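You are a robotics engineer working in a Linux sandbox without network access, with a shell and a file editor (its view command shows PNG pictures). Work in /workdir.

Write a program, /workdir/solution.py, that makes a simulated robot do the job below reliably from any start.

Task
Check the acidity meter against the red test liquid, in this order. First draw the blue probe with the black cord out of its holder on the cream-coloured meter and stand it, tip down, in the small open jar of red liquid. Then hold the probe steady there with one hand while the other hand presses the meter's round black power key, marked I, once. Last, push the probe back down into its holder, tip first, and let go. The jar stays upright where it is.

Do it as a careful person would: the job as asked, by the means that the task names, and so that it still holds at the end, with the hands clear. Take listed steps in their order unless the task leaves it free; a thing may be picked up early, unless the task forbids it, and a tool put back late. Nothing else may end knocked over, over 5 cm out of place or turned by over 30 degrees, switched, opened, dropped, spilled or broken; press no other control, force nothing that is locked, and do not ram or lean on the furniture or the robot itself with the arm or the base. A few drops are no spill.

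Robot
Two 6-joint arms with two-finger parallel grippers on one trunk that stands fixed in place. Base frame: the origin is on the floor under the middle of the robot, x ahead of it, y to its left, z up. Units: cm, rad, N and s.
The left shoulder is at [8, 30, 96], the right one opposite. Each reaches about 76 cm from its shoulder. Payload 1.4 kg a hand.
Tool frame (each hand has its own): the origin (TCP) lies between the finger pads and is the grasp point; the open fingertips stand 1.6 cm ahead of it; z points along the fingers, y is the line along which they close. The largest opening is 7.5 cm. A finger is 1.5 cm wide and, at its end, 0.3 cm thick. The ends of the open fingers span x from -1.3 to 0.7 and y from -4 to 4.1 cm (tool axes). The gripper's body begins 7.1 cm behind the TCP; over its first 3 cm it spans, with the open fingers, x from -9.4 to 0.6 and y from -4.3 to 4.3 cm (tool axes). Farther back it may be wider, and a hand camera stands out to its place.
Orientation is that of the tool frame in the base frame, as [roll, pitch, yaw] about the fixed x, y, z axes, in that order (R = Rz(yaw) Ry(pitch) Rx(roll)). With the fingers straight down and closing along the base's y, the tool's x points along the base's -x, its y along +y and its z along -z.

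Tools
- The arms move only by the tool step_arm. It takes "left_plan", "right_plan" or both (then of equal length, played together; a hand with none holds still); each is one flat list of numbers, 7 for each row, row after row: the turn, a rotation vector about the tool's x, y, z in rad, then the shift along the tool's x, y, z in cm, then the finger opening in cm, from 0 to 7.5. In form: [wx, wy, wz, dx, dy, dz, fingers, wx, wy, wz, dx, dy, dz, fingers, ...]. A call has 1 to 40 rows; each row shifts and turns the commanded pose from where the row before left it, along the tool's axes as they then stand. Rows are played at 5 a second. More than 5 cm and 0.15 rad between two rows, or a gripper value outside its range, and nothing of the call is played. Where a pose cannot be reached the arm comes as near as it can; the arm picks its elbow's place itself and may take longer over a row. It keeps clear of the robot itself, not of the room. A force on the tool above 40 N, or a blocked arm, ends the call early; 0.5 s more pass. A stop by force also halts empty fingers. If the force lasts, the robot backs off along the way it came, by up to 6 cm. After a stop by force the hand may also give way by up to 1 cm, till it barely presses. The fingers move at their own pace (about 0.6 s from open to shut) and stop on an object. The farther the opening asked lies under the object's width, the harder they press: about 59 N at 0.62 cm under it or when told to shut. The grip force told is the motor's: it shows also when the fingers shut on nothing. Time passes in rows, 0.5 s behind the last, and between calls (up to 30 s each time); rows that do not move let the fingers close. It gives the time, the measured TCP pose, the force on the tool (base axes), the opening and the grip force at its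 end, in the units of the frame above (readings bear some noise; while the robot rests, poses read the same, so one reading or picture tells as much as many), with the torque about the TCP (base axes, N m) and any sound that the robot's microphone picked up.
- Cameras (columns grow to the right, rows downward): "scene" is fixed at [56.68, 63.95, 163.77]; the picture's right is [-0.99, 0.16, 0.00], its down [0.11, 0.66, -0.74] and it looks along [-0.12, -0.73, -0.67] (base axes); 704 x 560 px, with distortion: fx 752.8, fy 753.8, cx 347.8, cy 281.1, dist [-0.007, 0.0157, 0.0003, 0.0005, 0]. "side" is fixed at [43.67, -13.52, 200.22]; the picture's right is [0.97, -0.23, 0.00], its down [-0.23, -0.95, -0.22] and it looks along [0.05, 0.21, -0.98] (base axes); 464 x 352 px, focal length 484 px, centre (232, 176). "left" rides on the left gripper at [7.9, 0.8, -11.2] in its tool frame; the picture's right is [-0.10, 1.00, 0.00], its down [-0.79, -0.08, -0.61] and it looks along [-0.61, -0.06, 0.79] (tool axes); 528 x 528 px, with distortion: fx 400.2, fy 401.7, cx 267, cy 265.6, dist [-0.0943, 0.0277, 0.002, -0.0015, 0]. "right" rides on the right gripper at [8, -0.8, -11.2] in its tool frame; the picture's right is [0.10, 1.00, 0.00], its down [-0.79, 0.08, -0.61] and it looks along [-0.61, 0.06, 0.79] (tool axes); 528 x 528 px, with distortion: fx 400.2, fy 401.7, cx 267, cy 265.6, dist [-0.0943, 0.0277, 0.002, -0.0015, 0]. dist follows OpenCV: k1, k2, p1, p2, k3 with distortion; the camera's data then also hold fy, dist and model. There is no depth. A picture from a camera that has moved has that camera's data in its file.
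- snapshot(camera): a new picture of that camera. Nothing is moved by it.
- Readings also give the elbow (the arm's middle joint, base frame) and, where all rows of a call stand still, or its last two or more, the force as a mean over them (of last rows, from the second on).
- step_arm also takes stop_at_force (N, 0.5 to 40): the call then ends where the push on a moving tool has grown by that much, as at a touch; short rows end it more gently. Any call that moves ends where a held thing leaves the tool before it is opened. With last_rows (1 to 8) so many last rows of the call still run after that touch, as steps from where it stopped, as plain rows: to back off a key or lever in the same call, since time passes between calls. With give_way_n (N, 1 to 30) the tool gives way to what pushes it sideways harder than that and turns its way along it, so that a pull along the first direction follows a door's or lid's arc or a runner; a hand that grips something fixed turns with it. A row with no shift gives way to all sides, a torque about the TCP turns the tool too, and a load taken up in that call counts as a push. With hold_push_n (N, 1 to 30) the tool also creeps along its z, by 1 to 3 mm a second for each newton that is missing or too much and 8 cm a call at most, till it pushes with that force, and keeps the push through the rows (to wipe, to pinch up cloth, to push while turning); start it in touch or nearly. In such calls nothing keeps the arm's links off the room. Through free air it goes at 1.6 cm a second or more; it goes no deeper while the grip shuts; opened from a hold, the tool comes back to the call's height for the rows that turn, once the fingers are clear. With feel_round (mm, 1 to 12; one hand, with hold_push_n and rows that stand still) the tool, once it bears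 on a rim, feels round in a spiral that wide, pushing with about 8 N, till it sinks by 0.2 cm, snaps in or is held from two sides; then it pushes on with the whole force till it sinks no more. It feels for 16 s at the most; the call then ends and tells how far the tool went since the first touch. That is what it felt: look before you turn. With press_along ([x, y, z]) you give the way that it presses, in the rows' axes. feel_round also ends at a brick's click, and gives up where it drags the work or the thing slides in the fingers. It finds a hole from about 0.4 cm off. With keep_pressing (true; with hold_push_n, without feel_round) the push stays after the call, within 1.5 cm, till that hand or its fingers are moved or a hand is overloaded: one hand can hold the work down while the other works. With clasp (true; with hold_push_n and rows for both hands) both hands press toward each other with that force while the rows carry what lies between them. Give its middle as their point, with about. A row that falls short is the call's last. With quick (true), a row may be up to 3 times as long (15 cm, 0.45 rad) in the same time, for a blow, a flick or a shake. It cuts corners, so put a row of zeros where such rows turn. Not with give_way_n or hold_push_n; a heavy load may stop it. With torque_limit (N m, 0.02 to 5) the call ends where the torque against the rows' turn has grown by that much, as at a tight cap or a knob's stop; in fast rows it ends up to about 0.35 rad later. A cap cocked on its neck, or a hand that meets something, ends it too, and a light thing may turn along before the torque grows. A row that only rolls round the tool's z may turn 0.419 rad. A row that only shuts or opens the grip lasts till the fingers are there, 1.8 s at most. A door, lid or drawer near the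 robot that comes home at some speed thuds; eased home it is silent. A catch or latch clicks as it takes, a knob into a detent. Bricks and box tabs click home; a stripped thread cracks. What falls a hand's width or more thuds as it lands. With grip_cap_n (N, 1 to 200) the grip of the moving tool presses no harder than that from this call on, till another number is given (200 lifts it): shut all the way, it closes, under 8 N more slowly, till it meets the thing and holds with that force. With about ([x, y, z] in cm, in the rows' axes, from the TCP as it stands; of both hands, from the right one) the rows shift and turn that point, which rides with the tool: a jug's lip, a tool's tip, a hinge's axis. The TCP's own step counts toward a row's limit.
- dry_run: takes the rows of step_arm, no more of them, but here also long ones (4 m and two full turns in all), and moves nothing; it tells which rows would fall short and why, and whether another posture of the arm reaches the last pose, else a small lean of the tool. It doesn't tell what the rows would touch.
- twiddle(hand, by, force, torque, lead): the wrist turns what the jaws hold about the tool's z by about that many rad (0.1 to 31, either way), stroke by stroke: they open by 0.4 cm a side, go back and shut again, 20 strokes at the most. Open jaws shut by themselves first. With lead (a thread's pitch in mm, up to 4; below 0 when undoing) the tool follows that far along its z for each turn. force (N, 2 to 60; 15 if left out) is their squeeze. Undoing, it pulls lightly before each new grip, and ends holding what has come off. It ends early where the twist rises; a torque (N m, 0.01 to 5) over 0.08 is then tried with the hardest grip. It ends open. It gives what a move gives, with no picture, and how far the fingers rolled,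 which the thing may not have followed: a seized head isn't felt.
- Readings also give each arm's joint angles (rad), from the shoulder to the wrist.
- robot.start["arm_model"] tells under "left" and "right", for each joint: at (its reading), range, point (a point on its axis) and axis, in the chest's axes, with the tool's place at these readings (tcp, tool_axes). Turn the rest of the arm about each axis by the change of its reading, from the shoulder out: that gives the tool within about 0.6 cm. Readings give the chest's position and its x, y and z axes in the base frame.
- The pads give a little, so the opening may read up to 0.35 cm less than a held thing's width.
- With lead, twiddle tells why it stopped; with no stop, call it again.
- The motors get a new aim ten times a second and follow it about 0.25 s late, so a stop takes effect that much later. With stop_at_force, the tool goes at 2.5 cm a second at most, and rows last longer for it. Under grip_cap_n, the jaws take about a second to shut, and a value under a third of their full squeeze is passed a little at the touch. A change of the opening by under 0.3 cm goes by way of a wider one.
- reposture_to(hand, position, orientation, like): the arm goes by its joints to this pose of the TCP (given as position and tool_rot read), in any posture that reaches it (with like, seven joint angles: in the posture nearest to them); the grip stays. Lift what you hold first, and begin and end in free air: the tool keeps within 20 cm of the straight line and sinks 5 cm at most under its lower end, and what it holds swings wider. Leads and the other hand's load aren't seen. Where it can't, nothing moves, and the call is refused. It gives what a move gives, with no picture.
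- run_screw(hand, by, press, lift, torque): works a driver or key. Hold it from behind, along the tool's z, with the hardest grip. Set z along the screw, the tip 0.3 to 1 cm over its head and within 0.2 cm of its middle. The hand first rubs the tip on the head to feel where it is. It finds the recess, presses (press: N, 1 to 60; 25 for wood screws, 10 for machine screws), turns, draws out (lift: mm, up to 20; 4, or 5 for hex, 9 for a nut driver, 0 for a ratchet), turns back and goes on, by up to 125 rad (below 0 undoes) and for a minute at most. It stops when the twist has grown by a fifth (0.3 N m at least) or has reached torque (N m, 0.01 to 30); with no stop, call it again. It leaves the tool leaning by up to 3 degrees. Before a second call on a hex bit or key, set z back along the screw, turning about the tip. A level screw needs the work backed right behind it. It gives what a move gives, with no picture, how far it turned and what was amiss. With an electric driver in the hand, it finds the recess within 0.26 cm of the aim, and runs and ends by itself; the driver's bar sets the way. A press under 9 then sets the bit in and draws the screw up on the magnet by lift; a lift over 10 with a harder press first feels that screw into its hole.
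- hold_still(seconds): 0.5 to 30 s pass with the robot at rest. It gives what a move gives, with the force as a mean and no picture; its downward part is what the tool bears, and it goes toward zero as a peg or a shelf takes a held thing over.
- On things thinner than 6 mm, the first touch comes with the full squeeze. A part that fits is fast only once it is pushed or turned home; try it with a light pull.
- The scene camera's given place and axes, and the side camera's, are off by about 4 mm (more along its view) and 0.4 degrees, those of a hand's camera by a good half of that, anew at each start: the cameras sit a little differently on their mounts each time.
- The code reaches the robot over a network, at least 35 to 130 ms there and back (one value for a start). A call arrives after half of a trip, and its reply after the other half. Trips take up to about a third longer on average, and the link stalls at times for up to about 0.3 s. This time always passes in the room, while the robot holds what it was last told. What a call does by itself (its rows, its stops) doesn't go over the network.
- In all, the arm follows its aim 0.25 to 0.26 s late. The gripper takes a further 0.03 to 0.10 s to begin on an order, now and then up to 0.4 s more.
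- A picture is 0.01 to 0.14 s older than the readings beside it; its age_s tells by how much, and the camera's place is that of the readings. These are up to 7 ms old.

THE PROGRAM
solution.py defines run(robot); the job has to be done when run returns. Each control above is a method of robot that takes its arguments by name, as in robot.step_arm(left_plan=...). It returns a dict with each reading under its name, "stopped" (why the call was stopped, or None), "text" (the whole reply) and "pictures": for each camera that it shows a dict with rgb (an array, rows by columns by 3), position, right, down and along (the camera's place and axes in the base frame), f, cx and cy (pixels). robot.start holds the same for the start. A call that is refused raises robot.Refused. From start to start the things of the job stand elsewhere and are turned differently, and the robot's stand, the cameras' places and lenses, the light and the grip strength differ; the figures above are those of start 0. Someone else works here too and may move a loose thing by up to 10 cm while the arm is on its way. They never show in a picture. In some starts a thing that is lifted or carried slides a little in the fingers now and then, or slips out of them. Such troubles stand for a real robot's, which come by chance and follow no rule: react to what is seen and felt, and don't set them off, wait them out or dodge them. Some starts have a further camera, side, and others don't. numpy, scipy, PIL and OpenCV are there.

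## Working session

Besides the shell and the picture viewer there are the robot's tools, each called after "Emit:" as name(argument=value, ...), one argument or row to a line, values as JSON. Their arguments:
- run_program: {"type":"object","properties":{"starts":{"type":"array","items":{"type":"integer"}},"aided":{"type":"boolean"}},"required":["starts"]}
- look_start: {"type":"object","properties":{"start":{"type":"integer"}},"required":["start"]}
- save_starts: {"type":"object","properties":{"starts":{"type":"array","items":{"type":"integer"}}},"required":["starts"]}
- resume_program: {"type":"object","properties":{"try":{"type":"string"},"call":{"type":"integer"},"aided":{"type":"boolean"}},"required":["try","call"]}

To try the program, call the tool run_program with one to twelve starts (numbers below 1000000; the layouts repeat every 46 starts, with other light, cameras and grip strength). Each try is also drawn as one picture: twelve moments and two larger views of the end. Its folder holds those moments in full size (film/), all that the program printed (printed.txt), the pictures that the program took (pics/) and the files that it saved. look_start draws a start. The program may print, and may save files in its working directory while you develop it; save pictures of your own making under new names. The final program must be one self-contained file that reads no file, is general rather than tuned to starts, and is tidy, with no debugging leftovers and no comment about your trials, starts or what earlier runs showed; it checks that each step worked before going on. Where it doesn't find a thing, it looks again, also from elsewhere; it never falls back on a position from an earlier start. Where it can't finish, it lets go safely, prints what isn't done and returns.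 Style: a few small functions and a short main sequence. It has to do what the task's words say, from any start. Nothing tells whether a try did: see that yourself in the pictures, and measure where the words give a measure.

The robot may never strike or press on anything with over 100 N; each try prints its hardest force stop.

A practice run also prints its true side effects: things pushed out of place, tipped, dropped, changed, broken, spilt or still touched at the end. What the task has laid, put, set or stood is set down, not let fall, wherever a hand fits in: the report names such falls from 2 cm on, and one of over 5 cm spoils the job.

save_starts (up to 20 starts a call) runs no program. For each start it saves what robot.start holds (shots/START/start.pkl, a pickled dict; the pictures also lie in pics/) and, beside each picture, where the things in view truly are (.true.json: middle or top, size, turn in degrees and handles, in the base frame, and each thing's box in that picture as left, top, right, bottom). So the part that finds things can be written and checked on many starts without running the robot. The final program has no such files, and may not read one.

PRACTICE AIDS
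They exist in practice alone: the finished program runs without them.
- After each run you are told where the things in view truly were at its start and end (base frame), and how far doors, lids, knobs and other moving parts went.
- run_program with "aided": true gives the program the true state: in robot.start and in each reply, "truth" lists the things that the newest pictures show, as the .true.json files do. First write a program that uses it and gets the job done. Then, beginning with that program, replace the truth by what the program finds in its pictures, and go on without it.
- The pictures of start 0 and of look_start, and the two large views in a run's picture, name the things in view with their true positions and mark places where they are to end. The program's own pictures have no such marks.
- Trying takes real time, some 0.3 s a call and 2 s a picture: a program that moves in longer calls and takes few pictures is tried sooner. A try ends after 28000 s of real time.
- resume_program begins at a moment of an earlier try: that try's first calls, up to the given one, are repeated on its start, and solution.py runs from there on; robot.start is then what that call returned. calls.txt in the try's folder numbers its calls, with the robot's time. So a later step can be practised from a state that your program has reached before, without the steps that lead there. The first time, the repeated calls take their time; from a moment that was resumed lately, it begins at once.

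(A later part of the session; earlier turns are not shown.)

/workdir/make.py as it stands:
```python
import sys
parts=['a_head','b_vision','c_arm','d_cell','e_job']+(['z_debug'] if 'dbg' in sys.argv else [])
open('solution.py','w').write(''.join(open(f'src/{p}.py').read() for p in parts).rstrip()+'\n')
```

View /workdir/o.png

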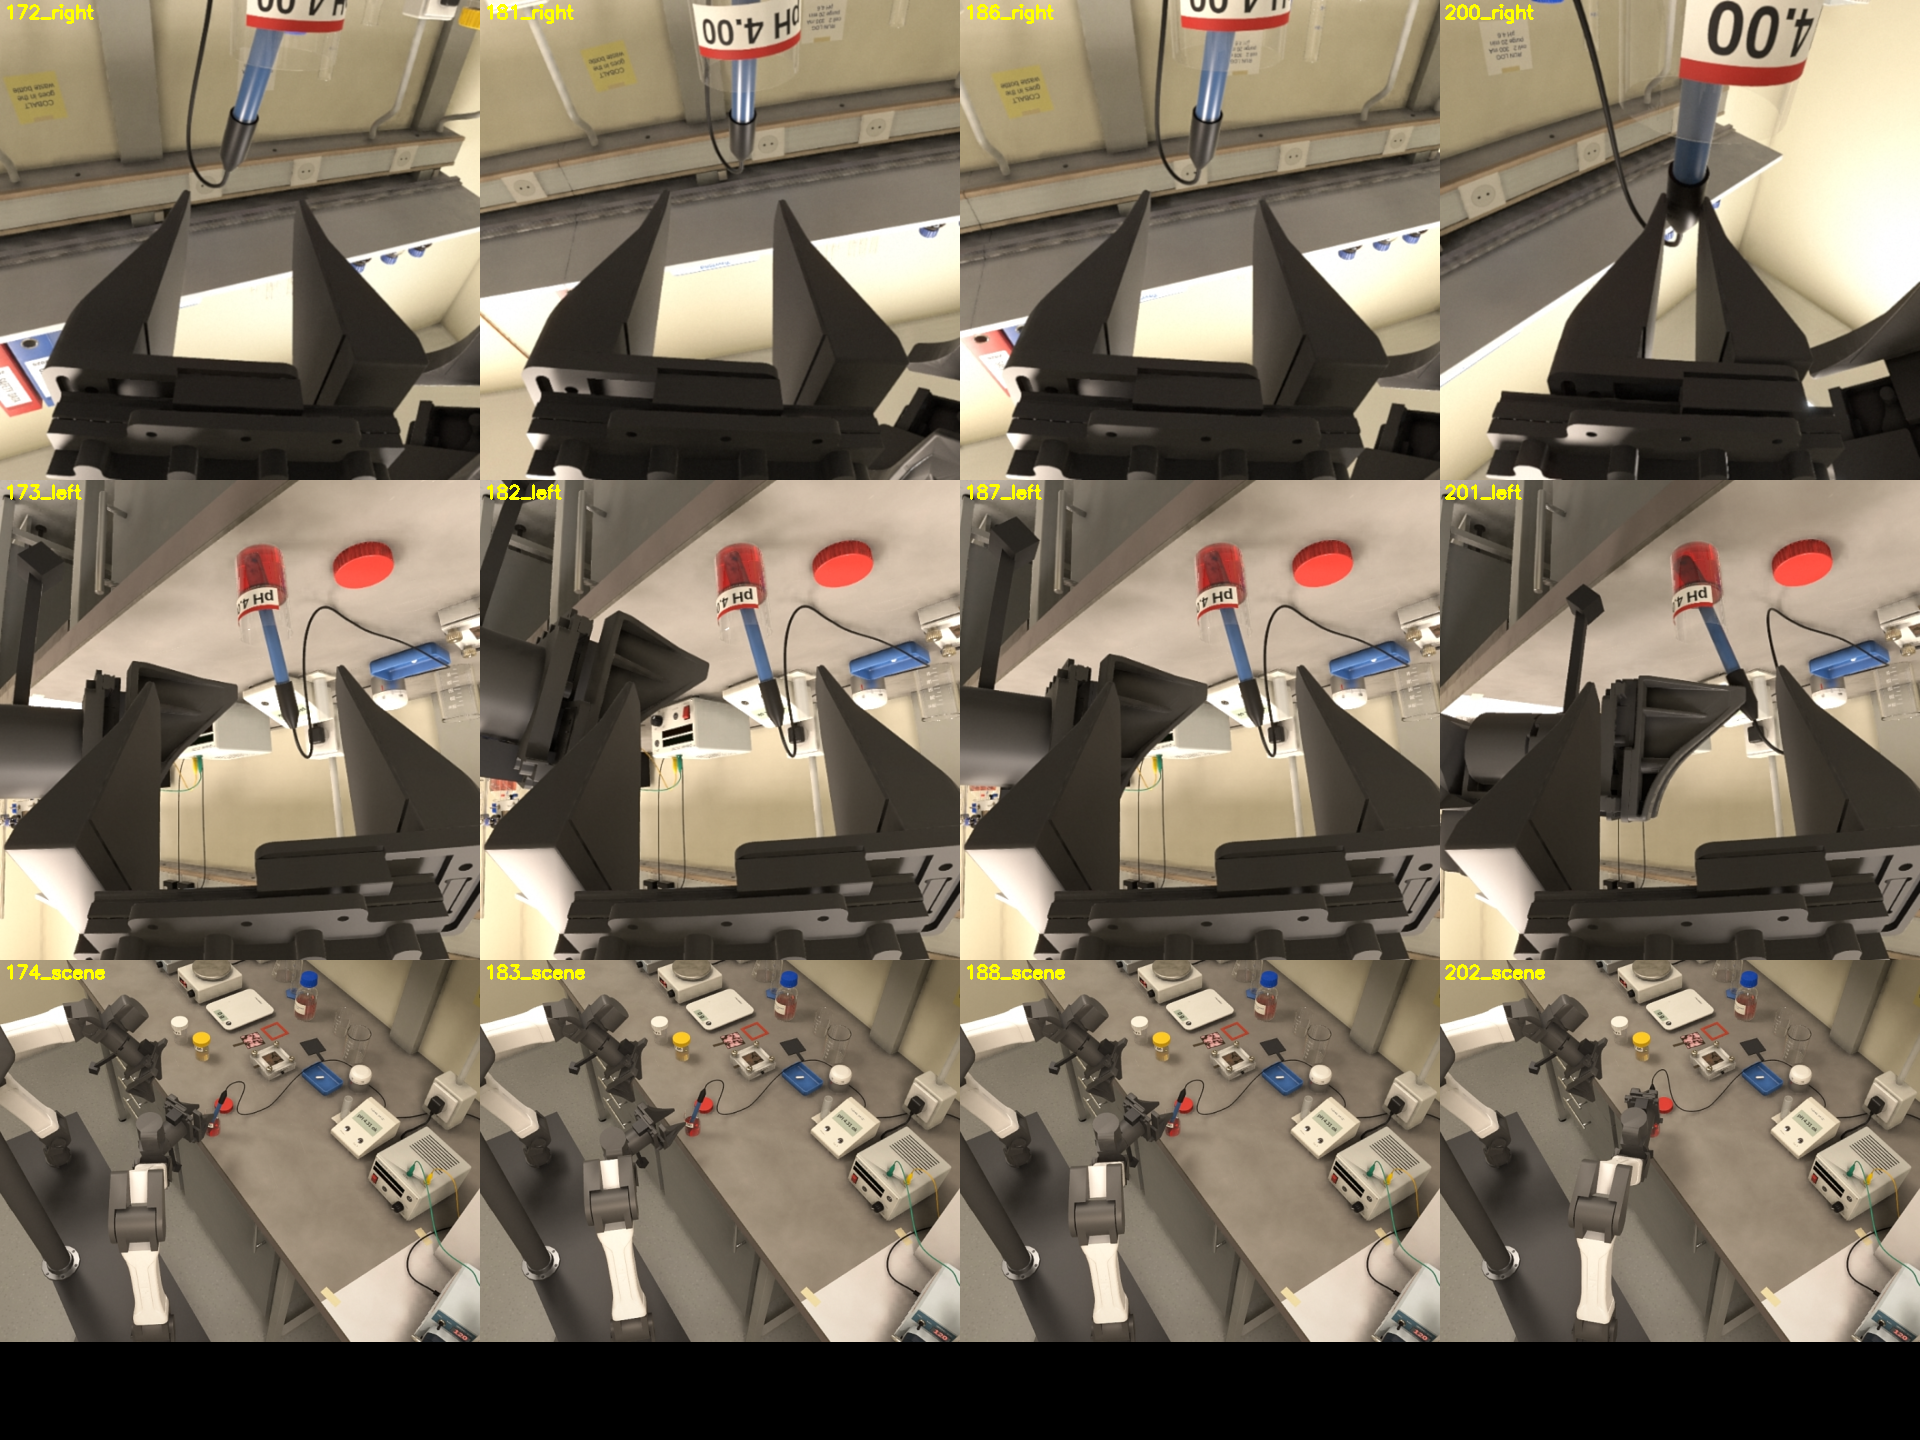

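```bash
cd /workdir && cp -r src bak/src15 && python make.py && cp solution.py bak/tidy15.py && awk 'length>120' solution.py | wc -l && python make.py dbg
```

```text
0
```

Emit:
run_program(
  starts=[1337,1339,1341,1361,1383,1385,1387,1407,1429,1431,1433,1453],
)

```text
start 1337: the program ran to its end; ended at 440 s after 240 calls; force stops 0; side effects: none; picture: runs/043_start1337/film.png
truly, at the start (base frame, cm): meter probe middle [78.5, -2.4, 98.5], turned -90.0 degrees; red buffer jar middle [44.4, 5.5, 93.7], turned -151.0 degrees; meter power key middle [74.5, -7.5, 93.4], slid to -0.0 (shut 0.0, open 0.2); probe holder top [78.5, -2.4, 90.9], turned -90.0 degrees; red screw cap middle [52.0, 19.0, 90.7], turned -90.0 degrees; yellow buffer jar middle [57.0, 40.0, 93.7], turned -90.0 degrees; yellow screw cap middle [57.0, 40.0, 97.1], turned -90.0 degrees; sample jar middle [55.0, 50.0, 93.7], turned -90.0 degrees; white screw cap middle [55.0, 50.0, 97.1], turned -90.0 degrees; current knob middle [69.1, -33.0, 93.6], turned to 0.0 degrees (shut 0.0, open 270.0); thumb nut middle [69.5, 30.0, 93.3], turned -90.0 degrees; output key middle [70.0, -27.4, 93.6], slid to -0.0 (shut 0.0, open 0.2); thumb nut middle [69.5, 22.0, 93.3], turned -90.0 degrees; supply power switch middle [69.8, -23.8, 93.5], turned to -12.0 degrees (shut -12.0, open 12.0); counter zero key middle [70.0, -34.2, 98.3], slid to -0.0 (shut 0.0, open 0.2); green test lead middle [63.6, -46.7, 109.5]
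truly, at the end (base frame, cm): meter probe middle [78.4, -2.2, 98.5], turned -89.0 degrees; red buffer jar middle [44.4, 5.4, 93.7], turned -151.0 degrees; meter power key middle [74.5, -7.6, 93.4], slid to -0.0 (shut 0.0, open 0.2); probe holder top [78.2, -2.3, 90.9], turned -87.0 degrees; tube clamp lever middle [47.4, -58.5, 101.0], turned to -0.0 degrees (shut 0.0, open 70.0); pump direction switch middle [51.3, -59.5, 103.9], turned to 0.0 degrees (shut -25.0, open 25.0); pump inlet tube middle [46.5, -57.2, 93.3]; white screw cap middle [55.0, 50.0, 97.1], turned -90.0 degrees; tube connector middle [44.7, -57.9, 90.7], turned -52.0 degrees; yellow screw cap middle [57.0, 40.0, 97.1], turned -90.0 degrees; pump track shoe middle [48.4, -64.5, 99.5], slid to -0.0 (shut 0.0, open 0.6); sample jar middle [55.0, 50.0, 93.7], turned -90.0 degrees; yellow buffer jar middle [57.0, 40.0, 93.7], turned -90.0 degrees; pump rotor middle [48.7, -64.4, 96.2], turned to 0.0 degrees (shut 0.0, open 360.0); flow cell middle [50.1, -69.7, 114.3], turned -90.0 degrees; green test lead middle [63.6, -46.7, 109.5]
truly, parts that move: meter power key slides from 0 (shut) to 2 (open) mm: -0 at the start, -0 to 0.8 on the way, -0 at the end; current knob turns from 0 (shut) to 270 (open) degrees: 0 at the start, 0 to 0 on the way, 0 at the end; output key slides from 0 (shut) to 2 (open) mm: -0 at the start, -0 to -0 on the way, -0 at the end; supply power switch turns from -12 (shut) to 12 (open) degrees: -12 at the start, -12 to -12 on the way, -12 at the end; counter zero key slides from 0 (shut) to 2 (open) mm: -0 at the start, -0 to -0 on the way, -0 at the end; calibration key slides from 0 (shut) to 2 (open) mm: -0 at the start, -0 to -0 on the way, -0 at the end; dial turns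 from 0 (shut) to 355 (open) degrees: 0 at the start, 0 to 0 on the way, -0 at the end; tube clamp lever turns from 0 (shut) to 70 (open) degrees: -0 at the start, -0 to -0 on the way, -0 at the end
cleared 240

start 1339: the program ran to its end; ended at 419 s after 213 calls; force stops 0; side effects: none; picture: runs/043_start1339/film.png
truly, at the start (base frame, cm): meter probe middle [78.5, -2.4, 98.5], turned -90.0 degrees; red buffer jar middle [45.4, -2.0, 93.7], turned 90.0 degrees; meter power key middle [74.5, -7.5, 93.4], slid to -0.0 (shut 0.0, open 0.2); probe holder top [78.5, -2.4, 90.9], turned -90.0 degrees; red screw cap middle [52.0, 19.0, 90.7], turned -90.0 degrees; yellow buffer jar middle [57.0, 40.0, 93.7], turned -90.0 degrees; yellow screw cap middle [57.0, 40.0, 97.1], turned -90.0 degrees; sample jar middle [55.0, 50.0, 93.7], turned -90.0 degrees; white screw cap middle [55.0, 50.0, 97.1], turned -90.0 degrees; tube clamp lever middle [47.4, -58.5, 101.0], turned to -0.0 degrees (shut 0.0, open 70.0); current knob middle [69.1, -33.0, 93.6], turned to 0.0 degrees (shut 0.0, open 270.0); thumb nut middle [69.5, 30.0, 93.3], turned -90.0 degrees; supply power switch middle [69.8, -23.8, 93.5], turned to -12.0 degrees (shut -12.0, open 12.0); thumb nut middle [69.5, 22.0, 93.3], turned -90.0 degrees; green test lead middle [63.6, -46.7, 109.5]; stained titanium electrode middle [71.6, 26.0, 92.2], turned -90.0 degrees
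truly, at the end (base frame, cm): meter probe middle [78.4, -2.3, 98.5], turned -89.0 degrees; red buffer jar middle [45.5, -2.0, 93.7], turned 90.0 degrees; meter power key middle [74.6, -7.4, 93.4], slid to -0.0 (shut 0.0, open 0.2); probe holder top [78.3, -2.2, 90.9], turned -88.0 degrees; tube clamp lever middle [47.4, -58.5, 101.0], turned to -0.0 degrees (shut 0.0, open 70.0); pump direction switch middle [51.3, -59.5, 103.9], turned to 0.0 degrees (shut -25.0, open 25.0); pump inlet tube middle [46.5, -57.2, 93.3]; tube connector middle [44.7, -57.9, 90.7], turned -52.0 degrees; pump track shoe middle [48.4, -64.5, 99.5], slid to -0.0 (shut 0.0, open 0.6); white screw cap middle [55.0, 50.0, 97.1], turned -90.0 degrees; yellow screw cap middle [57.0, 40.0, 97.1], turned -90.0 degrees; green crocodile clip middle [53.8, -65.4, 118.7], turned -90.0 degrees; pump rotor middle [48.7, -64.4, 96.2], turned to 0.0 degrees (shut 0.0, open 360.0); sample jar middle [55.0, 50.0, 93.7], turned -90.0 degrees; flow cell middle [50.1, -69.7, 114.3], turned -90.0 degrees; yellow buffer jar middle [57.0, 40.0, 93.7], turned -90.0 degrees
truly, parts that move: meter power key slides from 0 (shut) to 2 (open) mm: -0 at the start, -0 to 0.7 on the way, -0 at the end; tube clamp lever turns from 0 (shut) to 70 (open) degrees: -0 at the start, -0 to -0 on the way, -0 at the end; current knob turns from 0 (shut) to 270 (open) degrees: 0 at the start, 0 to 0 on the way, 0 at the end; supply power switch turns from -12 (shut) to 12 (open) degrees: -12 at the start, -12 to -12 on the way, -12 at the end; pump speed knob turns from 0 (shut) to 270 (open) degrees: 135 at the start, 135 to 135 on the way, 135 at the end; calibration key slides from 0 (shut) to 2 (open) mm: -0 at the start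, -0 to -0 on the way, -0 at the end; dial turns from 0 (shut) to 355 (open) degrees: 0 at the start, 0 to 0 on the way, -0 at the end; output key slides from 0 (shut) to 2 (open) mm: -0 at the start, -0 to -0 on the way, -0 at the end
no side
cleared 213

start 1341: the program ran to its end; ended at 452 s after 239 calls; force stops 0; side effects: none; picture: runs/043_start1341/film.png
truly, at the start (base frame, cm): meter probe middle [78.5, -2.4, 98.5], turned -90.0 degrees; red buffer jar middle [49.3, 6.2, 93.7], turned 41.0 degrees; meter power key middle [74.5, -7.5, 93.4], slid to -0.0 (shut 0.0, open 0.2); probe holder top [78.5, -2.4, 90.9], turned -90.0 degrees; red screw cap middle [52.0, 19.0, 90.7], turned -90.0 degrees; yellow buffer jar middle [57.0, 40.0, 93.7], turned -90.0 degrees; yellow screw cap middle [57.0, 40.0, 97.1], turned -90.0 degrees; sample jar middle [55.0, 50.0, 93.7], turned -90.0 degrees; white screw cap middle [55.0, 50.0, 97.1], turned -90.0 degrees; tube clamp lever middle [47.4, -58.5, 101.0], turned to -0.0 degrees (shut 0.0, open 70.0); current knob middle [69.1, -33.0, 93.6], turned to 0.0 degrees (shut 0.0, open 270.0); pump direction switch middle [51.3, -59.5, 103.9], turned to 0.0 degrees (shut -25.0, open 25.0); thumb nut middle [69.5, 30.0, 93.3], turned -90.0 degrees; output key middle [70.0, -27.4, 93.6], slid to -0.0 (shut 0.0, open 0.2); supply power switch middle [69.8, -23.8, 93.5], turned to -12.0 degrees (shut -12.0, open 12.0); thumb nut middle [69.5, 22.0, 93.3], turned -90.0 degrees
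truly, at the end (base frame, cm): meter probe middle [78.4, -2.3, 98.5], turned -95.0 degrees; red buffer jar middle [49.4, 6.1, 93.7], turned 41.0 degrees; meter power key middle [74.5, -7.7, 93.4], slid to -0.0 (shut 0.0, open 0.2); probe holder top [78.3, -2.4, 90.9], turned -88.0 degrees; tube clamp lever middle [47.4, -58.5, 101.0], turned to -0.0 degrees (shut 0.0, open 70.0); pump direction switch middle [51.3, -59.5, 103.9], turned to 0.0 degrees (shut -25.0, open 25.0); pump inlet tube middle [46.5, -57.2, 93.3]; tube connector middle [44.7, -57.9, 90.7], turned -52.0 degrees; white screw cap middle [55.0, 50.0, 97.1], turned -90.0 degrees; pump track shoe middle [48.4, -64.5, 99.5], slid to -0.0 (shut 0.0, open 0.6); yellow screw cap middle [57.0, 40.0, 97.1], turned -90.0 degrees; pump rotor middle [48.7, -64.4, 96.2], turned to 0.0 degrees (shut 0.0, open 360.0); green crocodile clip middle [53.8, -65.4, 118.7], turned -90.0 degrees; sample jar middle [55.0, 50.0, 93.7], turned -90.0 degrees; flow cell middle [50.1, -69.7, 114.3], turned -90.0 degrees; yellow buffer jar middle [57.0, 40.0, 93.7], turned -90.0 degrees
truly, parts that move: meter power key slides from 0 (shut) to 2 (open) mm: -0 at the start, -0 to 0.7 on the way, -0 at the end; tube clamp lever turns from 0 (shut) to 70 (open) degrees: -0 at the start, -0 to -0 on the way, -0 at the end; current knob turns from 0 (shut) to 270 (open) degrees: 0 at the start, 0 to 0 on the way, 0 at the end; pump direction switch turns from -25 (shut) to 25 (open) degrees: 0 at the start, 0 to 0 on the way, 0 at the end; output key slides from 0 (shut) to 2 (open) mm: -0 at the start, -0 to -0 on the way, -0 at the end; supply power switch turns from -12 (shut) to 12 (open) degrees: -12 at the start, -12 to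 -12 on the way, -12 at the end; counter zero key slides from 0 (shut) to 2 (open) mm: -0 at the start, -0 to -0 on the way, -0 at the end; pump speed knob turns from 0 (shut) to 270 (open) degrees: 135 at the start, 135 to 135 on the way, 135 at the end
no side
cleared 239

start 1361: the program ran to its end; ended at 437 s after 219 calls; force stops 0; side effects: none; picture: runs/043_start1361/film.png
truly, at the start (base frame, cm): meter probe middle [78.5, -2.4, 98.5], turned -90.0 degrees; red buffer jar middle [44.6, 12.9, 93.7], turned -92.0 degrees; meter power key middle [74.5, -7.5, 93.4], slid to -0.0 (shut 0.0, open 0.2); probe holder top [78.5, -2.4, 90.9], turned -90.0 degrees; red screw cap middle [52.0, 19.0, 90.7], turned -90.0 degrees; yellow buffer jar middle [57.0, 40.0, 93.7], turned -90.0 degrees; yellow screw cap middle [57.0, 40.0, 97.1], turned -90.0 degrees; sample jar middle [55.0, 50.0, 93.7], turned -90.0 degrees; white screw cap middle [55.0, 50.0, 97.1], turned -90.0 degrees; tube clamp lever middle [47.4, -58.5, 101.0], turned to -0.0 degrees (shut 0.0, open 70.0); current knob middle [69.1, -33.0, 93.6], turned to 0.0 degrees (shut 0.0, open 270.0); thumb nut middle [69.5, 30.0, 93.3], turned -90.0 degrees; output key middle [70.0, -27.4, 93.6], slid to -0.0 (shut 0.0, open 0.2); supply power switch middle [69.8, -23.8, 93.5], turned to -12.0 degrees (shut -12.0, open 12.0); thumb nut middle [69.5, 22.0, 93.3], turned -90.0 degrees; counter zero key middle [70.0, -34.2, 98.3], slid to -0.0 (shut 0.0, open 0.2)
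truly, at the end (base frame, cm): meter probe middle [78.4, -2.2, 98.5], turned -108.0 degrees; red buffer jar middle [44.5, 12.9, 93.7], turned -91.0 degrees; meter power key middle [74.5, -7.4, 93.4], slid to -0.0 (shut 0.0, open 0.2); probe holder top [78.4, -2.2, 90.9], turned -89.0 degrees; tube clamp lever middle [47.4, -58.5, 101.0], turned to -0.0 degrees (shut 0.0, open 70.0); pump direction switch middle [51.3, -59.5, 103.9], turned to 0.0 degrees (shut -25.0, open 25.0); pump inlet tube middle [46.5, -57.2, 93.3]; tube connector middle [44.7, -57.9, 90.7], turned -52.0 degrees; white screw cap middle [55.0, 50.0, 97.1], turned -90.0 degrees; yellow screw cap middle [57.0, 40.0, 97.1], turned -90.0 degrees; pump track shoe middle [48.4, -64.5, 99.5], slid to -0.0 (shut 0.0, open 0.6); green crocodile clip middle [53.8, -65.4, 118.7], turned -90.0 degrees; sample jar middle [55.0, 50.0, 93.7], turned -90.0 degrees; pump rotor middle [48.7, -64.4, 96.2], turned to 0.0 degrees (shut 0.0, open 360.0); yellow buffer jar middle [57.0, 40.0, 93.7], turned -90.0 degrees; flow cell middle [50.1, -69.7, 114.3], turned -90.0 degrees
truly, parts that move: meter power key slides from 0 (shut) to 2 (open) mm: -0 at the start, -0 to 0.5 on the way, -0 at the end; tube clamp lever turns from 0 (shut) to 70 (open) degrees: -0 at the start, -0 to -0 on the way, -0 at the end; current knob turns from 0 (shut) to 270 (open) degrees: 0 at the start, 0 to 0 on the way, 0 at the end; output key slides from 0 (shut) to 2 (open) mm: -0 at the start, -0 to -0 on the way, -0 at the end; supply power switch turns from -12 (shut) to 12 (open) degrees: -12 at the start, -12 to -12 on the way, -12 at the end; counter zero key slides from 0 (shut) to 2 (open) mm: -0 at the start, -0 to -0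 on the way, -0 at the end; pump speed knob turns from 0 (shut) to 270 (open) degrees: 135 at the start, 135 to 135 on the way, 135 at the end; calibration key slides from 0 (shut) to 2 (open) mm: -0 at the start, -0 to -0 on the way, -0 at the end
no side
cleared 219

start 1383: the program ran to its end; ended at 591 s after 407 calls; force stops 0; side effects: none; picture: runs/043_start1383/film.png
truly, at the start (base frame, cm): meter probe middle [78.5, -2.4, 98.5], turned -90.0 degrees; red buffer jar middle [44.4, 5.5, 93.7], turned -151.0 degrees; meter power key middle [74.5, -7.5, 93.4], slid to -0.0 (shut 0.0, open 0.2); probe holder top [78.5, -2.4, 90.9], turned -90.0 degrees; red screw cap middle [52.0, 19.0, 90.7], turned -90.0 degrees; yellow buffer jar middle [57.0, 40.0, 93.7], turned -90.0 degrees; yellow screw cap middle [57.0, 40.0, 97.1], turned -90.0 degrees; sample jar middle [55.0, 50.0, 93.7], turned -90.0 degrees; white screw cap middle [55.0, 50.0, 97.1], turned -90.0 degrees; current knob middle [69.1, -33.0, 93.6], turned to 0.0 degrees (shut 0.0, open 270.0); thumb nut middle [69.5, 30.0, 93.3], turned -90.0 degrees; output key middle [70.0, -27.4, 93.6], slid to -0.0 (shut 0.0, open 0.2); thumb nut middle [69.5, 22.0, 93.3], turned -90.0 degrees; supply power switch middle [69.8, -23.8, 93.5], turned to -12.0 degrees (shut -12.0, open 12.0); counter zero key middle [70.0, -34.2, 98.3], slid to -0.0 (shut 0.0, open 0.2); green test lead middle [63.6, -46.7, 109.5]
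truly, at the end (base frame, cm): meter probe middle [78.4, -2.1, 98.5], turned -99.0 degrees; red buffer jar middle [44.4, 5.5, 93.7], turned -151.0 degrees; meter power key middle [74.5, -7.5, 93.4], slid to -0.0 (shut 0.0, open 0.2); probe holder top [78.3, -2.2, 90.9], turned -88.0 degrees; tube clamp lever middle [47.4, -58.5, 101.0], turned to -0.0 degrees (shut 0.0, open 70.0); pump direction switch middle [51.3, -59.5, 103.9], turned to 0.0 degrees (shut -25.0, open 25.0); pump inlet tube middle [46.5, -57.2, 93.3]; white screw cap middle [55.0, 50.0, 97.1], turned -90.0 degrees; tube connector middle [44.7, -57.9, 90.7], turned -52.0 degrees; yellow screw cap middle [57.0, 40.0, 97.1], turned -90.0 degrees; pump track shoe middle [48.4, -64.5, 99.5], slid to -0.0 (shut 0.0, open 0.6); sample jar middle [55.0, 50.0, 93.7], turned -90.0 degrees; yellow buffer jar middle [57.0, 40.0, 93.7], turned -90.0 degrees; pump rotor middle [48.7, -64.4, 96.2], turned to 0.0 degrees (shut 0.0, open 360.0); flow cell middle [50.1, -69.7, 114.3], turned -90.0 degrees; green test lead middle [63.6, -46.7, 109.5]
truly, parts that move: meter power key slides from 0 (shut) to 2 (open) mm: -0 at the start, -0 to 0.6 on the way, -0 at the end; current knob turns from 0 (shut) to 270 (open) degrees: 0 at the start, 0 to 0 on the way, 0 at the end; output key slides from 0 (shut) to 2 (open) mm: -0 at the start, -0 to -0 on the way, -0 at the end; supply power switch turns from -12 (shut) to 12 (open) degrees: -12 at the start, -12 to -12 on the way, -12 at the end; counter zero key slides from 0 (shut) to 2 (open) mm: -0 at the start, -0 to -0 on the way, -0 at the end; calibration key slides from 0 (shut) to 2 (open) mm: -0 at the start, -0 to -0 on the way, -0 at the end; dial turns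 from 0 (shut) to 355 (open) degrees: 0 at the start, 0 to 0 on the way, 0 at the end; tube clamp lever turns from 0 (shut) to 70 (open) degrees: -0 at the start, -0 to -0 on the way, -0 at the end
cleared 407

start 1385: the program ran to its end; ended at 417 s after 207 calls; force stops 0; side effects: none; picture: runs/043_start1385/film.png
truly, at the start (base frame, cm): meter probe middle [78.5, -2.4, 98.5], turned -90.0 degrees; red buffer jar middle [45.4, -2.0, 93.7], turned 90.0 degrees; meter power key middle [74.5, -7.5, 93.4], slid to -0.0 (shut 0.0, open 0.2); probe holder top [78.5, -2.4, 90.9], turned -90.0 degrees; red screw cap middle [52.0, 19.0, 90.7], turned -90.0 degrees; yellow buffer jar middle [57.0, 40.0, 93.7], turned -90.0 degrees; yellow screw cap middle [57.0, 40.0, 97.1], turned -90.0 degrees; sample jar middle [55.0, 50.0, 93.7], turned -90.0 degrees; white screw cap middle [55.0, 50.0, 97.1], turned -90.0 degrees; tube clamp lever middle [47.4, -58.5, 101.0], turned to -0.0 degrees (shut 0.0, open 70.0); current knob middle [69.1, -33.0, 93.6], turned to 0.0 degrees (shut 0.0, open 270.0); thumb nut middle [69.5, 30.0, 93.3], turned -90.0 degrees; output key middle [70.0, -27.4, 93.6], slid to -0.0 (shut 0.0, open 0.2); thumb nut middle [69.5, 22.0, 93.3], turned -90.0 degrees; supply power switch middle [69.8, -23.8, 93.5], turned to -12.0 degrees (shut -12.0, open 12.0); counter zero key middle [70.0, -34.2, 98.3], slid to -0.0 (shut 0.0, open 0.2)
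truly, at the end (base frame, cm): meter probe middle [78.4, -2.3, 98.5], turned -98.0 degrees; red buffer jar middle [45.7, -2.0, 93.7], turned 90.0 degrees; meter power key middle [74.5, -7.5, 93.4], slid to -0.0 (shut 0.0, open 0.2); probe holder top [78.3, -2.3, 90.9], turned -88.0 degrees; tube clamp lever middle [47.4, -58.5, 101.0], turned to -0.0 degrees (shut 0.0, open 70.0); pump direction switch middle [51.3, -59.5, 103.9], turned to 0.0 degrees (shut -25.0, open 25.0); pump inlet tube middle [46.5, -57.2, 93.3]; tube connector middle [44.7, -57.9, 90.7], turned -52.0 degrees; white screw cap middle [55.0, 50.0, 97.1], turned -90.0 degrees; pump track shoe middle [48.4, -64.5, 99.5], slid to -0.0 (shut 0.0, open 0.6); yellow screw cap middle [57.0, 40.0, 97.1], turned -90.0 degrees; green crocodile clip middle [53.8, -65.4, 118.7], turned -90.0 degrees; pump rotor middle [48.7, -64.4, 96.2], turned to 0.0 degrees (shut 0.0, open 360.0); sample jar middle [55.0, 50.0, 93.7], turned -90.0 degrees; yellow buffer jar middle [57.0, 40.0, 93.7], turned -90.0 degrees; flow cell middle [50.1, -69.7, 114.3], turned -90.0 degrees
truly, parts that move: meter power key slides from 0 (shut) to 2 (open) mm: -0 at the start, -0 to 0.7 on the way, -0 at the end; tube clamp lever turns from 0 (shut) to 70 (open) degrees: -0 at the start, -0 to -0 on the way, -0 at the end; current knob turns from 0 (shut) to 270 (open) degrees: 0 at the start, 0 to 0 on the way, 0 at the end; output key slides from 0 (shut) to 2 (open) mm: -0 at the start, -0 to -0 on the way, -0 at the end; supply power switch turns from -12 (shut) to 12 (open) degrees: -12 at the start, -12 to -12 on the way, -12 at the end; counter zero key slides from 0 (shut) to 2 (open) mm: -0 at the start, -0 to -0 on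 the way, -0 at the end; pump speed knob turns from 0 (shut) to 270 (open) degrees: 135 at the start, 135 to 135 on the way, 135 at the end; calibration key slides from 0 (shut) to 2 (open) mm: -0 at the start, -0 to -0 on the way, -0 at the end
no side
cleared 207

start 1387: the program ran to its end; ended at 397 s after 221 calls; force stops 0; side effects: none; picture: runs/043_start1387/film.png
truly, at the start (base frame, cm): meter probe middle [78.5, -2.4, 98.5], turned -90.0 degrees; red buffer jar middle [49.3, 6.2, 93.7], turned 41.0 degrees; meter power key middle [74.5, -7.5, 93.4], slid to -0.0 (shut 0.0, open 0.2); probe holder top [78.5, -2.4, 90.9], turned -90.0 degrees; red screw cap middle [52.0, 19.0, 90.7], turned -90.0 degrees; yellow buffer jar middle [57.0, 40.0, 93.7], turned -90.0 degrees; yellow screw cap middle [57.0, 40.0, 97.1], turned -90.0 degrees; sample jar middle [55.0, 50.0, 93.7], turned -90.0 degrees; white screw cap middle [55.0, 50.0, 97.1], turned -90.0 degrees; tube clamp lever middle [47.4, -58.5, 101.0], turned to -0.0 degrees (shut 0.0, open 70.0); current knob middle [69.1, -33.0, 93.6], turned to 0.0 degrees (shut 0.0, open 270.0); thumb nut middle [69.5, 30.0, 93.3], turned -90.0 degrees; output key middle [70.0, -27.4, 93.6], slid to -0.0 (shut 0.0, open 0.2); supply power switch middle [69.8, -23.8, 93.5], turned to -12.0 degrees (shut -12.0, open 12.0); thumb nut middle [69.5, 22.0, 93.3], turned -90.0 degrees; counter zero key middle [70.0, -34.2, 98.3], slid to -0.0 (shut 0.0, open 0.2)
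truly, at the end (base frame, cm): meter probe middle [78.8, -2.1, 98.5], turned -80.0 degrees; red buffer jar middle [49.4, 6.6, 93.7], turned 35.0 degrees; meter power key middle [74.6, -7.2, 93.4], slid to -0.0 (shut 0.0, open 0.2); probe holder top [78.7, -2.2, 90.9], turned -91.0 degrees; tube clamp lever middle [47.4, -58.5, 101.0], turned to -0.0 degrees (shut 0.0, open 70.0); pump inlet tube middle [46.5, -57.2, 93.3]; tube connector middle [44.7, -57.9, 90.7], turned -52.0 degrees; white screw cap middle [55.0, 50.0, 97.1], turned -90.0 degrees; pump track shoe middle [48.4, -64.5, 99.5], slid to -0.0 (shut 0.0, open 0.6); yellow screw cap middle [57.0, 40.0, 97.1], turned -90.0 degrees; pump rotor middle [48.7, -64.4, 96.2], turned to 0.0 degrees (shut 0.0, open 360.0); sample jar middle [55.0, 50.0, 93.7], turned -90.0 degrees; yellow buffer jar middle [57.0, 40.0, 93.7], turned -90.0 degrees; flow cell middle [50.1, -69.7, 114.3], turned -90.0 degrees; green test lead middle [63.6, -46.7, 109.5]; pump speed knob middle [53.8, -66.6, 104.1], turned to 135.0 degrees (shut 0.0, open 270.0)
truly, parts that move: meter power key slides from 0 (shut) to 2 (open) mm: -0 at the start, -0 to 0.7 on the way, -0 at the end; tube clamp lever turns from 0 (shut) to 70 (open) degrees: -0 at the start, -0 to -0 on the way, -0 at the end; current knob turns from 0 (shut) to 270 (open) degrees: 0 at the start, 0 to 0 on the way, 0 at the end; output key slides from 0 (shut) to 2 (open) mm: -0 at the start, -0 to -0 on the way, -0 at the end; supply power switch turns from -12 (shut) to 12 (open) degrees: -12 at the start, -12 to -12 on the way, -12 at the end; counter zero key slides from 0 (shut) to 2 (open) mm: -0 at the start, -0 to -0 on the way, -0 at the end; calibration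 key slides from 0 (shut) to 2 (open) mm: -0 at the start, -0 to -0 on the way, -0 at the end; dial turns from 0 (shut) to 355 (open) degrees: 0 at the start, 0 to 0 on the way, -0 at the end
cleared 221

start 1407: the program ran to its end; ended at 438 s after 223 calls; force stops 0; side effects: none; picture: runs/043_start1407/film.png
truly, at the start (base frame, cm): meter probe middle [78.5, -2.4, 98.5], turned -90.0 degrees; red buffer jar middle [44.6, 12.9, 93.7], turned -92.0 degrees; meter power key middle [74.5, -7.5, 93.4], slid to -0.0 (shut 0.0, open 0.2); probe holder top [78.5, -2.4, 90.9], turned -90.0 degrees; red screw cap middle [52.0, 19.0, 90.7], turned -90.0 degrees; yellow buffer jar middle [57.0, 40.0, 93.7], turned -90.0 degrees; yellow screw cap middle [57.0, 40.0, 97.1], turned -90.0 degrees; sample jar middle [55.0, 50.0, 93.7], turned -90.0 degrees; white screw cap middle [55.0, 50.0, 97.1], turned -90.0 degrees; current knob middle [69.1, -33.0, 93.6], turned to 0.0 degrees (shut 0.0, open 270.0); thumb nut middle [69.5, 30.0, 93.3], turned -90.0 degrees; output key middle [70.0, -27.4, 93.6], slid to -0.0 (shut 0.0, open 0.2); supply power switch middle [69.8, -23.8, 93.5], turned to -12.0 degrees (shut -12.0, open 12.0); thumb nut middle [69.5, 22.0, 93.3], turned -90.0 degrees; counter zero key middle [70.0, -34.2, 98.3], slid to -0.0 (shut 0.0, open 0.2); green test lead middle [63.6, -46.7, 109.5]
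truly, at the end (base frame, cm): meter probe middle [78.2, -2.3, 98.5], turned -105.0 degrees; red buffer jar middle [44.7, 12.8, 93.7], turned -91.0 degrees; meter power key middle [74.4, -7.7, 93.4], slid to -0.0 (shut 0.0, open 0.2); probe holder top [78.1, -2.4, 90.9], turned -87.0 degrees; tube clamp lever middle [47.4, -58.5, 101.0], turned to -0.0 degrees (shut 0.0, open 70.0); pump direction switch middle [51.3, -59.5, 103.9], turned to 0.0 degrees (shut -25.0, open 25.0); pump inlet tube middle [46.5, -57.2, 93.3]; tube connector middle [44.7, -57.9, 90.7], turned -52.0 degrees; white screw cap middle [55.0, 50.0, 97.1], turned -90.0 degrees; pump track shoe middle [48.4, -64.5, 99.5], slid to -0.0 (shut 0.0, open 0.6); yellow screw cap middle [57.0, 40.0, 97.1], turned -90.0 degrees; pump rotor middle [48.7, -64.4, 96.2], turned to 0.0 degrees (shut 0.0, open 360.0); sample jar middle [55.0, 50.0, 93.7], turned -90.0 degrees; flow cell middle [50.1, -69.7, 114.3], turned -90.0 degrees; yellow buffer jar middle [57.0, 40.0, 93.7], turned -90.0 degrees; green test lead middle [63.6, -46.7, 109.5]
truly, parts that move: meter power key slides from 0 (shut) to 2 (open) mm: -0 at the start, -0 to 0.6 on the way, -0 at the end; current knob turns from 0 (shut) to 270 (open) degrees: 0 at the start, 0 to 0 on the way, 0 at the end; output key slides from 0 (shut) to 2 (open) mm: -0 at the start, -0 to -0 on the way, -0 at the end; supply power switch turns from -12 (shut) to 12 (open) degrees: -12 at the start, -12 to -12 on the way, -12 at the end; counter zero key slides from 0 (shut) to 2 (open) mm: -0 at the start, -0 to -0 on the way, -0 at the end; calibration key slides from 0 (shut) to 2 (open) mm: -0 at the start, -0 to -0 on the way, -0 at the end; dial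 turns from 0 (shut) to 355 (open) degrees: 0 at the start, 0 to 0 on the way, -0 at the end; tube clamp lever turns from 0 (shut) to 70 (open) degrees: -0 at the start, -0 to -0 on the way, -0 at the end
no side
cleared 223

start 1429: the program ran to its end; ended at 441 s after 240 calls; force stops 0; side effects: none; picture: runs/043_start1429/film.png
truly, at the start (base frame, cm): meter probe middle [78.5, -2.4, 98.5], turned -90.0 degrees; red buffer jar middle [44.4, 5.5, 93.7], turned -151.0 degrees; meter power key middle [74.5, -7.5, 93.4], slid to -0.0 (shut 0.0, open 0.2); probe holder top [78.5, -2.4, 90.9], turned -90.0 degrees; red screw cap middle [52.0, 19.0, 90.7], turned -90.0 degrees; yellow buffer jar middle [57.0, 40.0, 93.7], turned -90.0 degrees; yellow screw cap middle [57.0, 40.0, 97.1], turned -90.0 degrees; sample jar middle [55.0, 50.0, 93.7], turned -90.0 degrees; white screw cap middle [55.0, 50.0, 97.1], turned -90.0 degrees; tube clamp lever middle [47.4, -58.5, 101.0], turned to -0.0 degrees (shut 0.0, open 70.0); current knob middle [69.1, -33.0, 93.6], turned to 0.0 degrees (shut 0.0, open 270.0); thumb nut middle [69.5, 30.0, 93.3], turned -90.0 degrees; output key middle [70.0, -27.4, 93.6], slid to -0.0 (shut 0.0, open 0.2); thumb nut middle [69.5, 22.0, 93.3], turned -90.0 degrees; supply power switch middle [69.8, -23.8, 93.5], turned to -12.0 degrees (shut -12.0, open 12.0); counter zero key middle [70.0, -34.2, 98.3], slid to -0.0 (shut 0.0, open 0.2)
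truly, at the end (base frame, cm): meter probe middle [78.3, -2.3, 98.5], turned -117.0 degrees; red buffer jar middle [44.5, 5.5, 93.7], turned -150.0 degrees; meter power key middle [74.5, -7.6, 93.4], slid to -0.0 (shut 0.0, open 0.2); probe holder top [78.2, -2.3, 90.9], turned -87.0 degrees; tube clamp lever middle [47.4, -58.5, 101.0], turned to -0.0 degrees (shut 0.0, open 70.0); pump direction switch middle [51.3, -59.5, 103.9], turned to 0.0 degrees (shut -25.0, open 25.0); pump inlet tube middle [46.5, -57.2, 93.3]; tube connector middle [44.7, -57.9, 90.7], turned -52.0 degrees; white screw cap middle [55.0, 50.0, 97.1], turned -90.0 degrees; yellow screw cap middle [57.0, 40.0, 97.1], turned -90.0 degrees; pump track shoe middle [48.4, -64.5, 99.5], slid to -0.0 (shut 0.0, open 0.6); sample jar middle [55.0, 50.0, 93.7], turned -90.0 degrees; yellow buffer jar middle [57.0, 40.0, 93.7], turned -90.0 degrees; pump rotor middle [48.7, -64.4, 96.2], turned to 0.0 degrees (shut 0.0, open 360.0); flow cell middle [50.1, -69.7, 114.3], turned -90.0 degrees; green test lead middle [63.6, -46.7, 109.5]
truly, parts that move: meter power key slides from 0 (shut) to 2 (open) mm: -0 at the start, -0 to 0.8 on the way, -0 at the end; tube clamp lever turns from 0 (shut) to 70 (open) degrees: -0 at the start, -0 to -0 on the way, -0 at the end; current knob turns from 0 (shut) to 270 (open) degrees: 0 at the start, 0 to 0 on the way, 0 at the end; output key slides from 0 (shut) to 2 (open) mm: -0 at the start, -0 to -0 on the way, -0 at the end; supply power switch turns from -12 (shut) to 12 (open) degrees: -12 at the start, -12 to -12 on the way, -12 at the end; counter zero key slides from 0 (shut) to 2 (open) mm: -0 at the start, -0 to -0 on the way, -0 at the end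; pump speed knob turns from 0 (shut) to 270 (open) degrees: 135 at the start, 135 to 135 on the way, 135 at the end; calibration key slides from 0 (shut) to 2 (open) mm: -0 at the start, -0 to -0 on the way, -0 at the end
cleared 240

start 1431: the program ran to its end; ended at 412 s after 228 calls; force stops 0; side effects: none; picture: runs/043_start1431/film.png
truly, at the start (base frame, cm): meter probe middle [78.5, -2.4, 98.5], turned -90.0 degrees; red buffer jar middle [45.4, -2.0, 93.7], turned 90.0 degrees; meter power key middle [74.5, -7.5, 93.4], slid to -0.0 (shut 0.0, open 0.2); probe holder top [78.5, -2.4, 90.9], turned -90.0 degrees; red screw cap middle [52.0, 19.0, 90.7], turned -90.0 degrees; yellow buffer jar middle [57.0, 40.0, 93.7], turned -90.0 degrees; tube connector middle [44.7, -57.9, 90.7], turned -52.0 degrees; tube clamp lever middle [47.4, -58.5, 101.0], turned to -0.0 degrees (shut 0.0, open 70.0); current knob middle [69.1, -33.0, 93.6], turned to 0.0 degrees (shut 0.0, open 270.0); thumb nut middle [69.5, 30.0, 93.3], turned -90.0 degrees; thumb nut middle [69.5, 22.0, 93.3], turned -90.0 degrees; supply power switch middle [69.8, -23.8, 93.5], turned to -12.0 degrees (shut -12.0, open 12.0); green test lead middle [63.6, -46.7, 109.5]; stained titanium electrode middle [71.6, 26.0, 92.2], turned -90.0 degrees; peristaltic pump middle [56.4, -62.0, 98.2], turned -73.0 degrees; spare cell block middle [73.5, 26.0, 91.9], turned -90.0 degrees
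truly, at the end (base frame, cm): meter probe middle [78.2, -2.4, 98.5], turned -101.0 degrees; red buffer jar middle [45.6, -2.0, 93.7], turned 89.0 degrees; meter power key middle [74.5, -7.7, 93.4], slid to -0.0 (shut 0.0, open 0.2); probe holder top [78.1, -2.4, 90.9], turned -86.0 degrees; tube clamp lever middle [47.4, -58.5, 101.0], turned to -0.0 degrees (shut 0.0, open 70.0); pump direction switch middle [51.3, -59.5, 103.9], turned to 0.0 degrees (shut -25.0, open 25.0); pump inlet tube middle [46.5, -57.2, 93.3]; tube connector middle [44.7, -57.9, 90.7], turned -52.0 degrees; pump track shoe middle [48.4, -64.5, 99.5], slid to -0.0 (shut 0.0, open 0.6); green crocodile clip middle [53.8, -65.4, 118.7], turned -90.0 degrees; pump rotor middle [48.7, -64.4, 96.2], turned to 0.0 degrees (shut 0.0, open 360.0); flow cell middle [50.1, -69.7, 114.3], turned -90.0 degrees; green test lead middle [63.6, -46.7, 109.5]; pump speed knob middle [53.8, -66.6, 104.1], turned to 135.0 degrees (shut 0.0, open 270.0); yellow crocodile clip middle [49.2, -73.0, 119.6], turned -90.0 degrees; feed tube middle [42.4, -72.0, 94.7]
truly, parts that move: meter power key slides from 0 (shut) to 2 (open) mm: -0 at the start, -0 to 0.7 on the way, -0 at the end; tube clamp lever turns from 0 (shut) to 70 (open) degrees: -0 at the start, -0 to -0 on the way, -0 at the end; current knob turns from 0 (shut) to 270 (open) degrees: 0 at the start, 0 to 0 on the way, 0 at the end; supply power switch turns from -12 (shut) to 12 (open) degrees: -12 at the start, -12 to -12 on the way, -12 at the end; calibration key slides from 0 (shut) to 2 (open) mm: -0 at the start, -0 to -0 on the way, -0 at the end; dial turns from 0 (shut) to 355 (open) degrees: 0 at the start, 0 to 0 on the way, 0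 at the end; output key slides from 0 (shut) to 2 (open) mm: -0 at the start, -0 to -0 on the way, -0 at the end; counter zero key slides from 0 (shut) to 2 (open) mm: -0 at the start, -0 to -0 on the way, -0 at the end
cleared 228

start 1433: the program ran to its end; ended at 459 s after 276 calls; force stops 0; side effects: none; picture: runs/043_start1433/film.png
truly, at the start (base frame, cm): meter probe middle [78.5, -2.4, 98.5], turned -90.0 degrees; red buffer jar middle [49.3, 6.2, 93.7], turned 41.0 degrees; meter power key middle [74.5, -7.5, 93.4], slid to -0.0 (shut 0.0, open 0.2); probe holder top [78.5, -2.4, 90.9], turned -90.0 degrees; red screw cap middle [52.0, 19.0, 90.7], turned -90.0 degrees; yellow buffer jar middle [57.0, 40.0, 93.7], turned -90.0 degrees; yellow screw cap middle [57.0, 40.0, 97.1], turned -90.0 degrees; sample jar middle [55.0, 50.0, 93.7], turned -90.0 degrees; white screw cap middle [55.0, 50.0, 97.1], turned -90.0 degrees; tube clamp lever middle [47.4, -58.5, 101.0], turned to -0.0 degrees (shut 0.0, open 70.0); current knob middle [69.1, -33.0, 93.6], turned to 0.0 degrees (shut 0.0, open 270.0); thumb nut middle [69.5, 30.0, 93.3], turned -90.0 degrees; output key middle [70.0, -27.4, 93.6], slid to -0.0 (shut 0.0, open 0.2); supply power switch middle [69.8, -23.8, 93.5], turned to -12.0 degrees (shut -12.0, open 12.0); thumb nut middle [69.5, 22.0, 93.3], turned -90.0 degrees; counter zero key middle [70.0, -34.2, 98.3], slid to -0.0 (shut 0.0, open 0.2)
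truly, at the end (base frame, cm): meter probe middle [78.4, -2.1, 98.5], turned -113.0 degrees; red buffer jar middle [49.4, 6.1, 93.7], turned 43.0 degrees; meter power key middle [74.4, -7.6, 93.4], slid to -0.0 (shut 0.0, open 0.2); probe holder top [78.2, -2.3, 90.9], turned -88.0 degrees; tube clamp lever middle [47.4, -58.5, 101.0], turned to -0.0 degrees (shut 0.0, open 70.0); pump inlet tube middle [46.5, -57.2, 93.3]; tube connector middle [44.7, -57.9, 90.7], turned -52.0 degrees; white screw cap middle [55.0, 50.0, 97.1], turned -90.0 degrees; pump track shoe middle [48.4, -64.5, 99.5], slid to -0.0 (shut 0.0, open 0.6); yellow screw cap middle [57.0, 40.0, 97.1], turned -90.0 degrees; pump rotor middle [48.7, -64.4, 96.2], turned to 0.0 degrees (shut 0.0, open 360.0); sample jar middle [55.0, 50.0, 93.7], turned -90.0 degrees; yellow buffer jar middle [57.0, 40.0, 93.7], turned -90.0 degrees; flow cell middle [50.1, -69.7, 114.3], turned -90.0 degrees; green test lead middle [63.6, -46.7, 109.5]; pump speed knob middle [53.8, -66.6, 104.1], turned to 135.0 degrees (shut 0.0, open 270.0)
truly, parts that move: meter power key slides from 0 (shut) to 2 (open) mm: -0 at the start, -0 to 0.7 on the way, -0 at the end; tube clamp lever turns from 0 (shut) to 70 (open) degrees: -0 at the start, -0 to -0 on the way, -0 at the end; current knob turns from 0 (shut) to 270 (open) degrees: 0 at the start, 0 to 0 on the way, 0 at the end; output key slides from 0 (shut) to 2 (open) mm: -0 at the start, -0 to -0 on the way, -0 at the end; supply power switch turns from -12 (shut) to 12 (open) degrees: -12 at the start, -12 to -12 on the way, -12 at the end; counter zero key slides from 0 (shut) to 2 (open) mm: -0 at the start, -0 to -0 on the way, -0 at the end; pump speed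 knob turns from 0 (shut) to 270 (open) degrees: 135 at the start, 135 to 135 on the way, 135 at the end; calibration key slides from 0 (shut) to 2 (open) mm: -0 at the start, -0 to -0 on the way, -0 at the end
cleared 274 cleared 276

start 1453: the program ran to its end; ended at 515 s after 295 calls; force stops 0; side effects: none; picture: runs/043_start1453/film.png
truly, at the start (base frame, cm): meter probe middle [78.5, -2.4, 98.5], turned -90.0 degrees; red buffer jar middle [44.6, 12.9, 93.7], turned -92.0 degrees; meter power key middle [74.5, -7.5, 93.4], slid to -0.0 (shut 0.0, open 0.2); probe holder top [78.5, -2.4, 90.9], turned -90.0 degrees; red screw cap middle [52.0, 19.0, 90.7], turned -90.0 degrees; yellow buffer jar middle [57.0, 40.0, 93.7], turned -90.0 degrees; yellow screw cap middle [57.0, 40.0, 97.1], turned -90.0 degrees; sample jar middle [55.0, 50.0, 93.7], turned -90.0 degrees; white screw cap middle [55.0, 50.0, 97.1], turned -90.0 degrees; tube clamp lever middle [47.4, -58.5, 101.0], turned to -0.0 degrees (shut 0.0, open 70.0); current knob middle [69.1, -33.0, 93.6], turned to 0.0 degrees (shut 0.0, open 270.0); thumb nut middle [69.5, 30.0, 93.3], turned -90.0 degrees; output key middle [70.0, -27.4, 93.6], slid to -0.0 (shut 0.0, open 0.2); supply power switch middle [69.8, -23.8, 93.5], turned to -12.0 degrees (shut -12.0, open 12.0); thumb nut middle [69.5, 22.0, 93.3], turned -90.0 degrees; counter zero key middle [70.0, -34.2, 98.3], slid to -0.0 (shut 0.0, open 0.2)
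truly, at the end (base frame, cm): meter probe middle [78.6, -2.1, 98.5], turned -98.0 degrees; red buffer jar middle [44.7, 12.9, 93.7], turned -92.0 degrees; meter power key middle [74.6, -7.4, 93.4], slid to -0.0 (shut 0.0, open 0.2); probe holder top [78.5, -2.2, 90.9], turned -89.0 degrees; tube clamp lever middle [47.4, -58.5, 101.0], turned to -0.0 degrees (shut 0.0, open 70.0); pump direction switch middle [51.3, -59.5, 103.9], turned to 0.0 degrees (shut -25.0, open 25.0); pump inlet tube middle [46.5, -57.2, 93.3]; tube connector middle [44.7, -57.9, 90.7], turned -52.0 degrees; white screw cap middle [55.0, 50.0, 97.1], turned -90.0 degrees; pump track shoe middle [48.4, -64.5, 99.5], slid to -0.0 (shut 0.0, open 0.6); yellow screw cap middle [57.0, 40.0, 97.1], turned -90.0 degrees; green crocodile clip middle [53.8, -65.4, 118.7], turned -90.0 degrees; pump rotor middle [48.7, -64.4, 96.2], turned to 0.0 degrees (shut 0.0, open 360.0); sample jar middle [55.0, 50.0, 93.7], turned -90.0 degrees; flow cell middle [50.1, -69.7, 114.3], turned -90.0 degrees; yellow buffer jar middle [57.0, 40.0, 93.7], turned -90.0 degrees
truly, parts that move: meter power key slides from 0 (shut) to 2 (open) mm: -0 at the start, -0 to 0.7 on the way, -0 at the end; tube clamp lever turns from 0 (shut) to 70 (open) degrees: -0 at the start, -0 to -0 on the way, -0 at the end; current knob turns from 0 (shut) to 270 (open) degrees: 0 at the start, 0 to 0 on the way, 0 at the end; output key slides from 0 (shut) to 2 (open) mm: -0 at the start, -0 to -0 on the way, -0 at the end; supply power switch turns from -12 (shut) to 12 (open) degrees: -12 at the start, -12 to -12 on the way, -12 at the end; counter zero key slides from 0 (shut) to 2 (open) mm: -0 at the start, -0 to -0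 on the way, -0 at the end; pump speed knob turns from 0 (shut) to 270 (open) degrees: 135 at the start, 135 to 135 on the way, 135 at the end; calibration key slides from 0 (shut) to 2 (open) mm: -0 at the start, -0 to -0 on the way, -0 at the end
cleared 295
```

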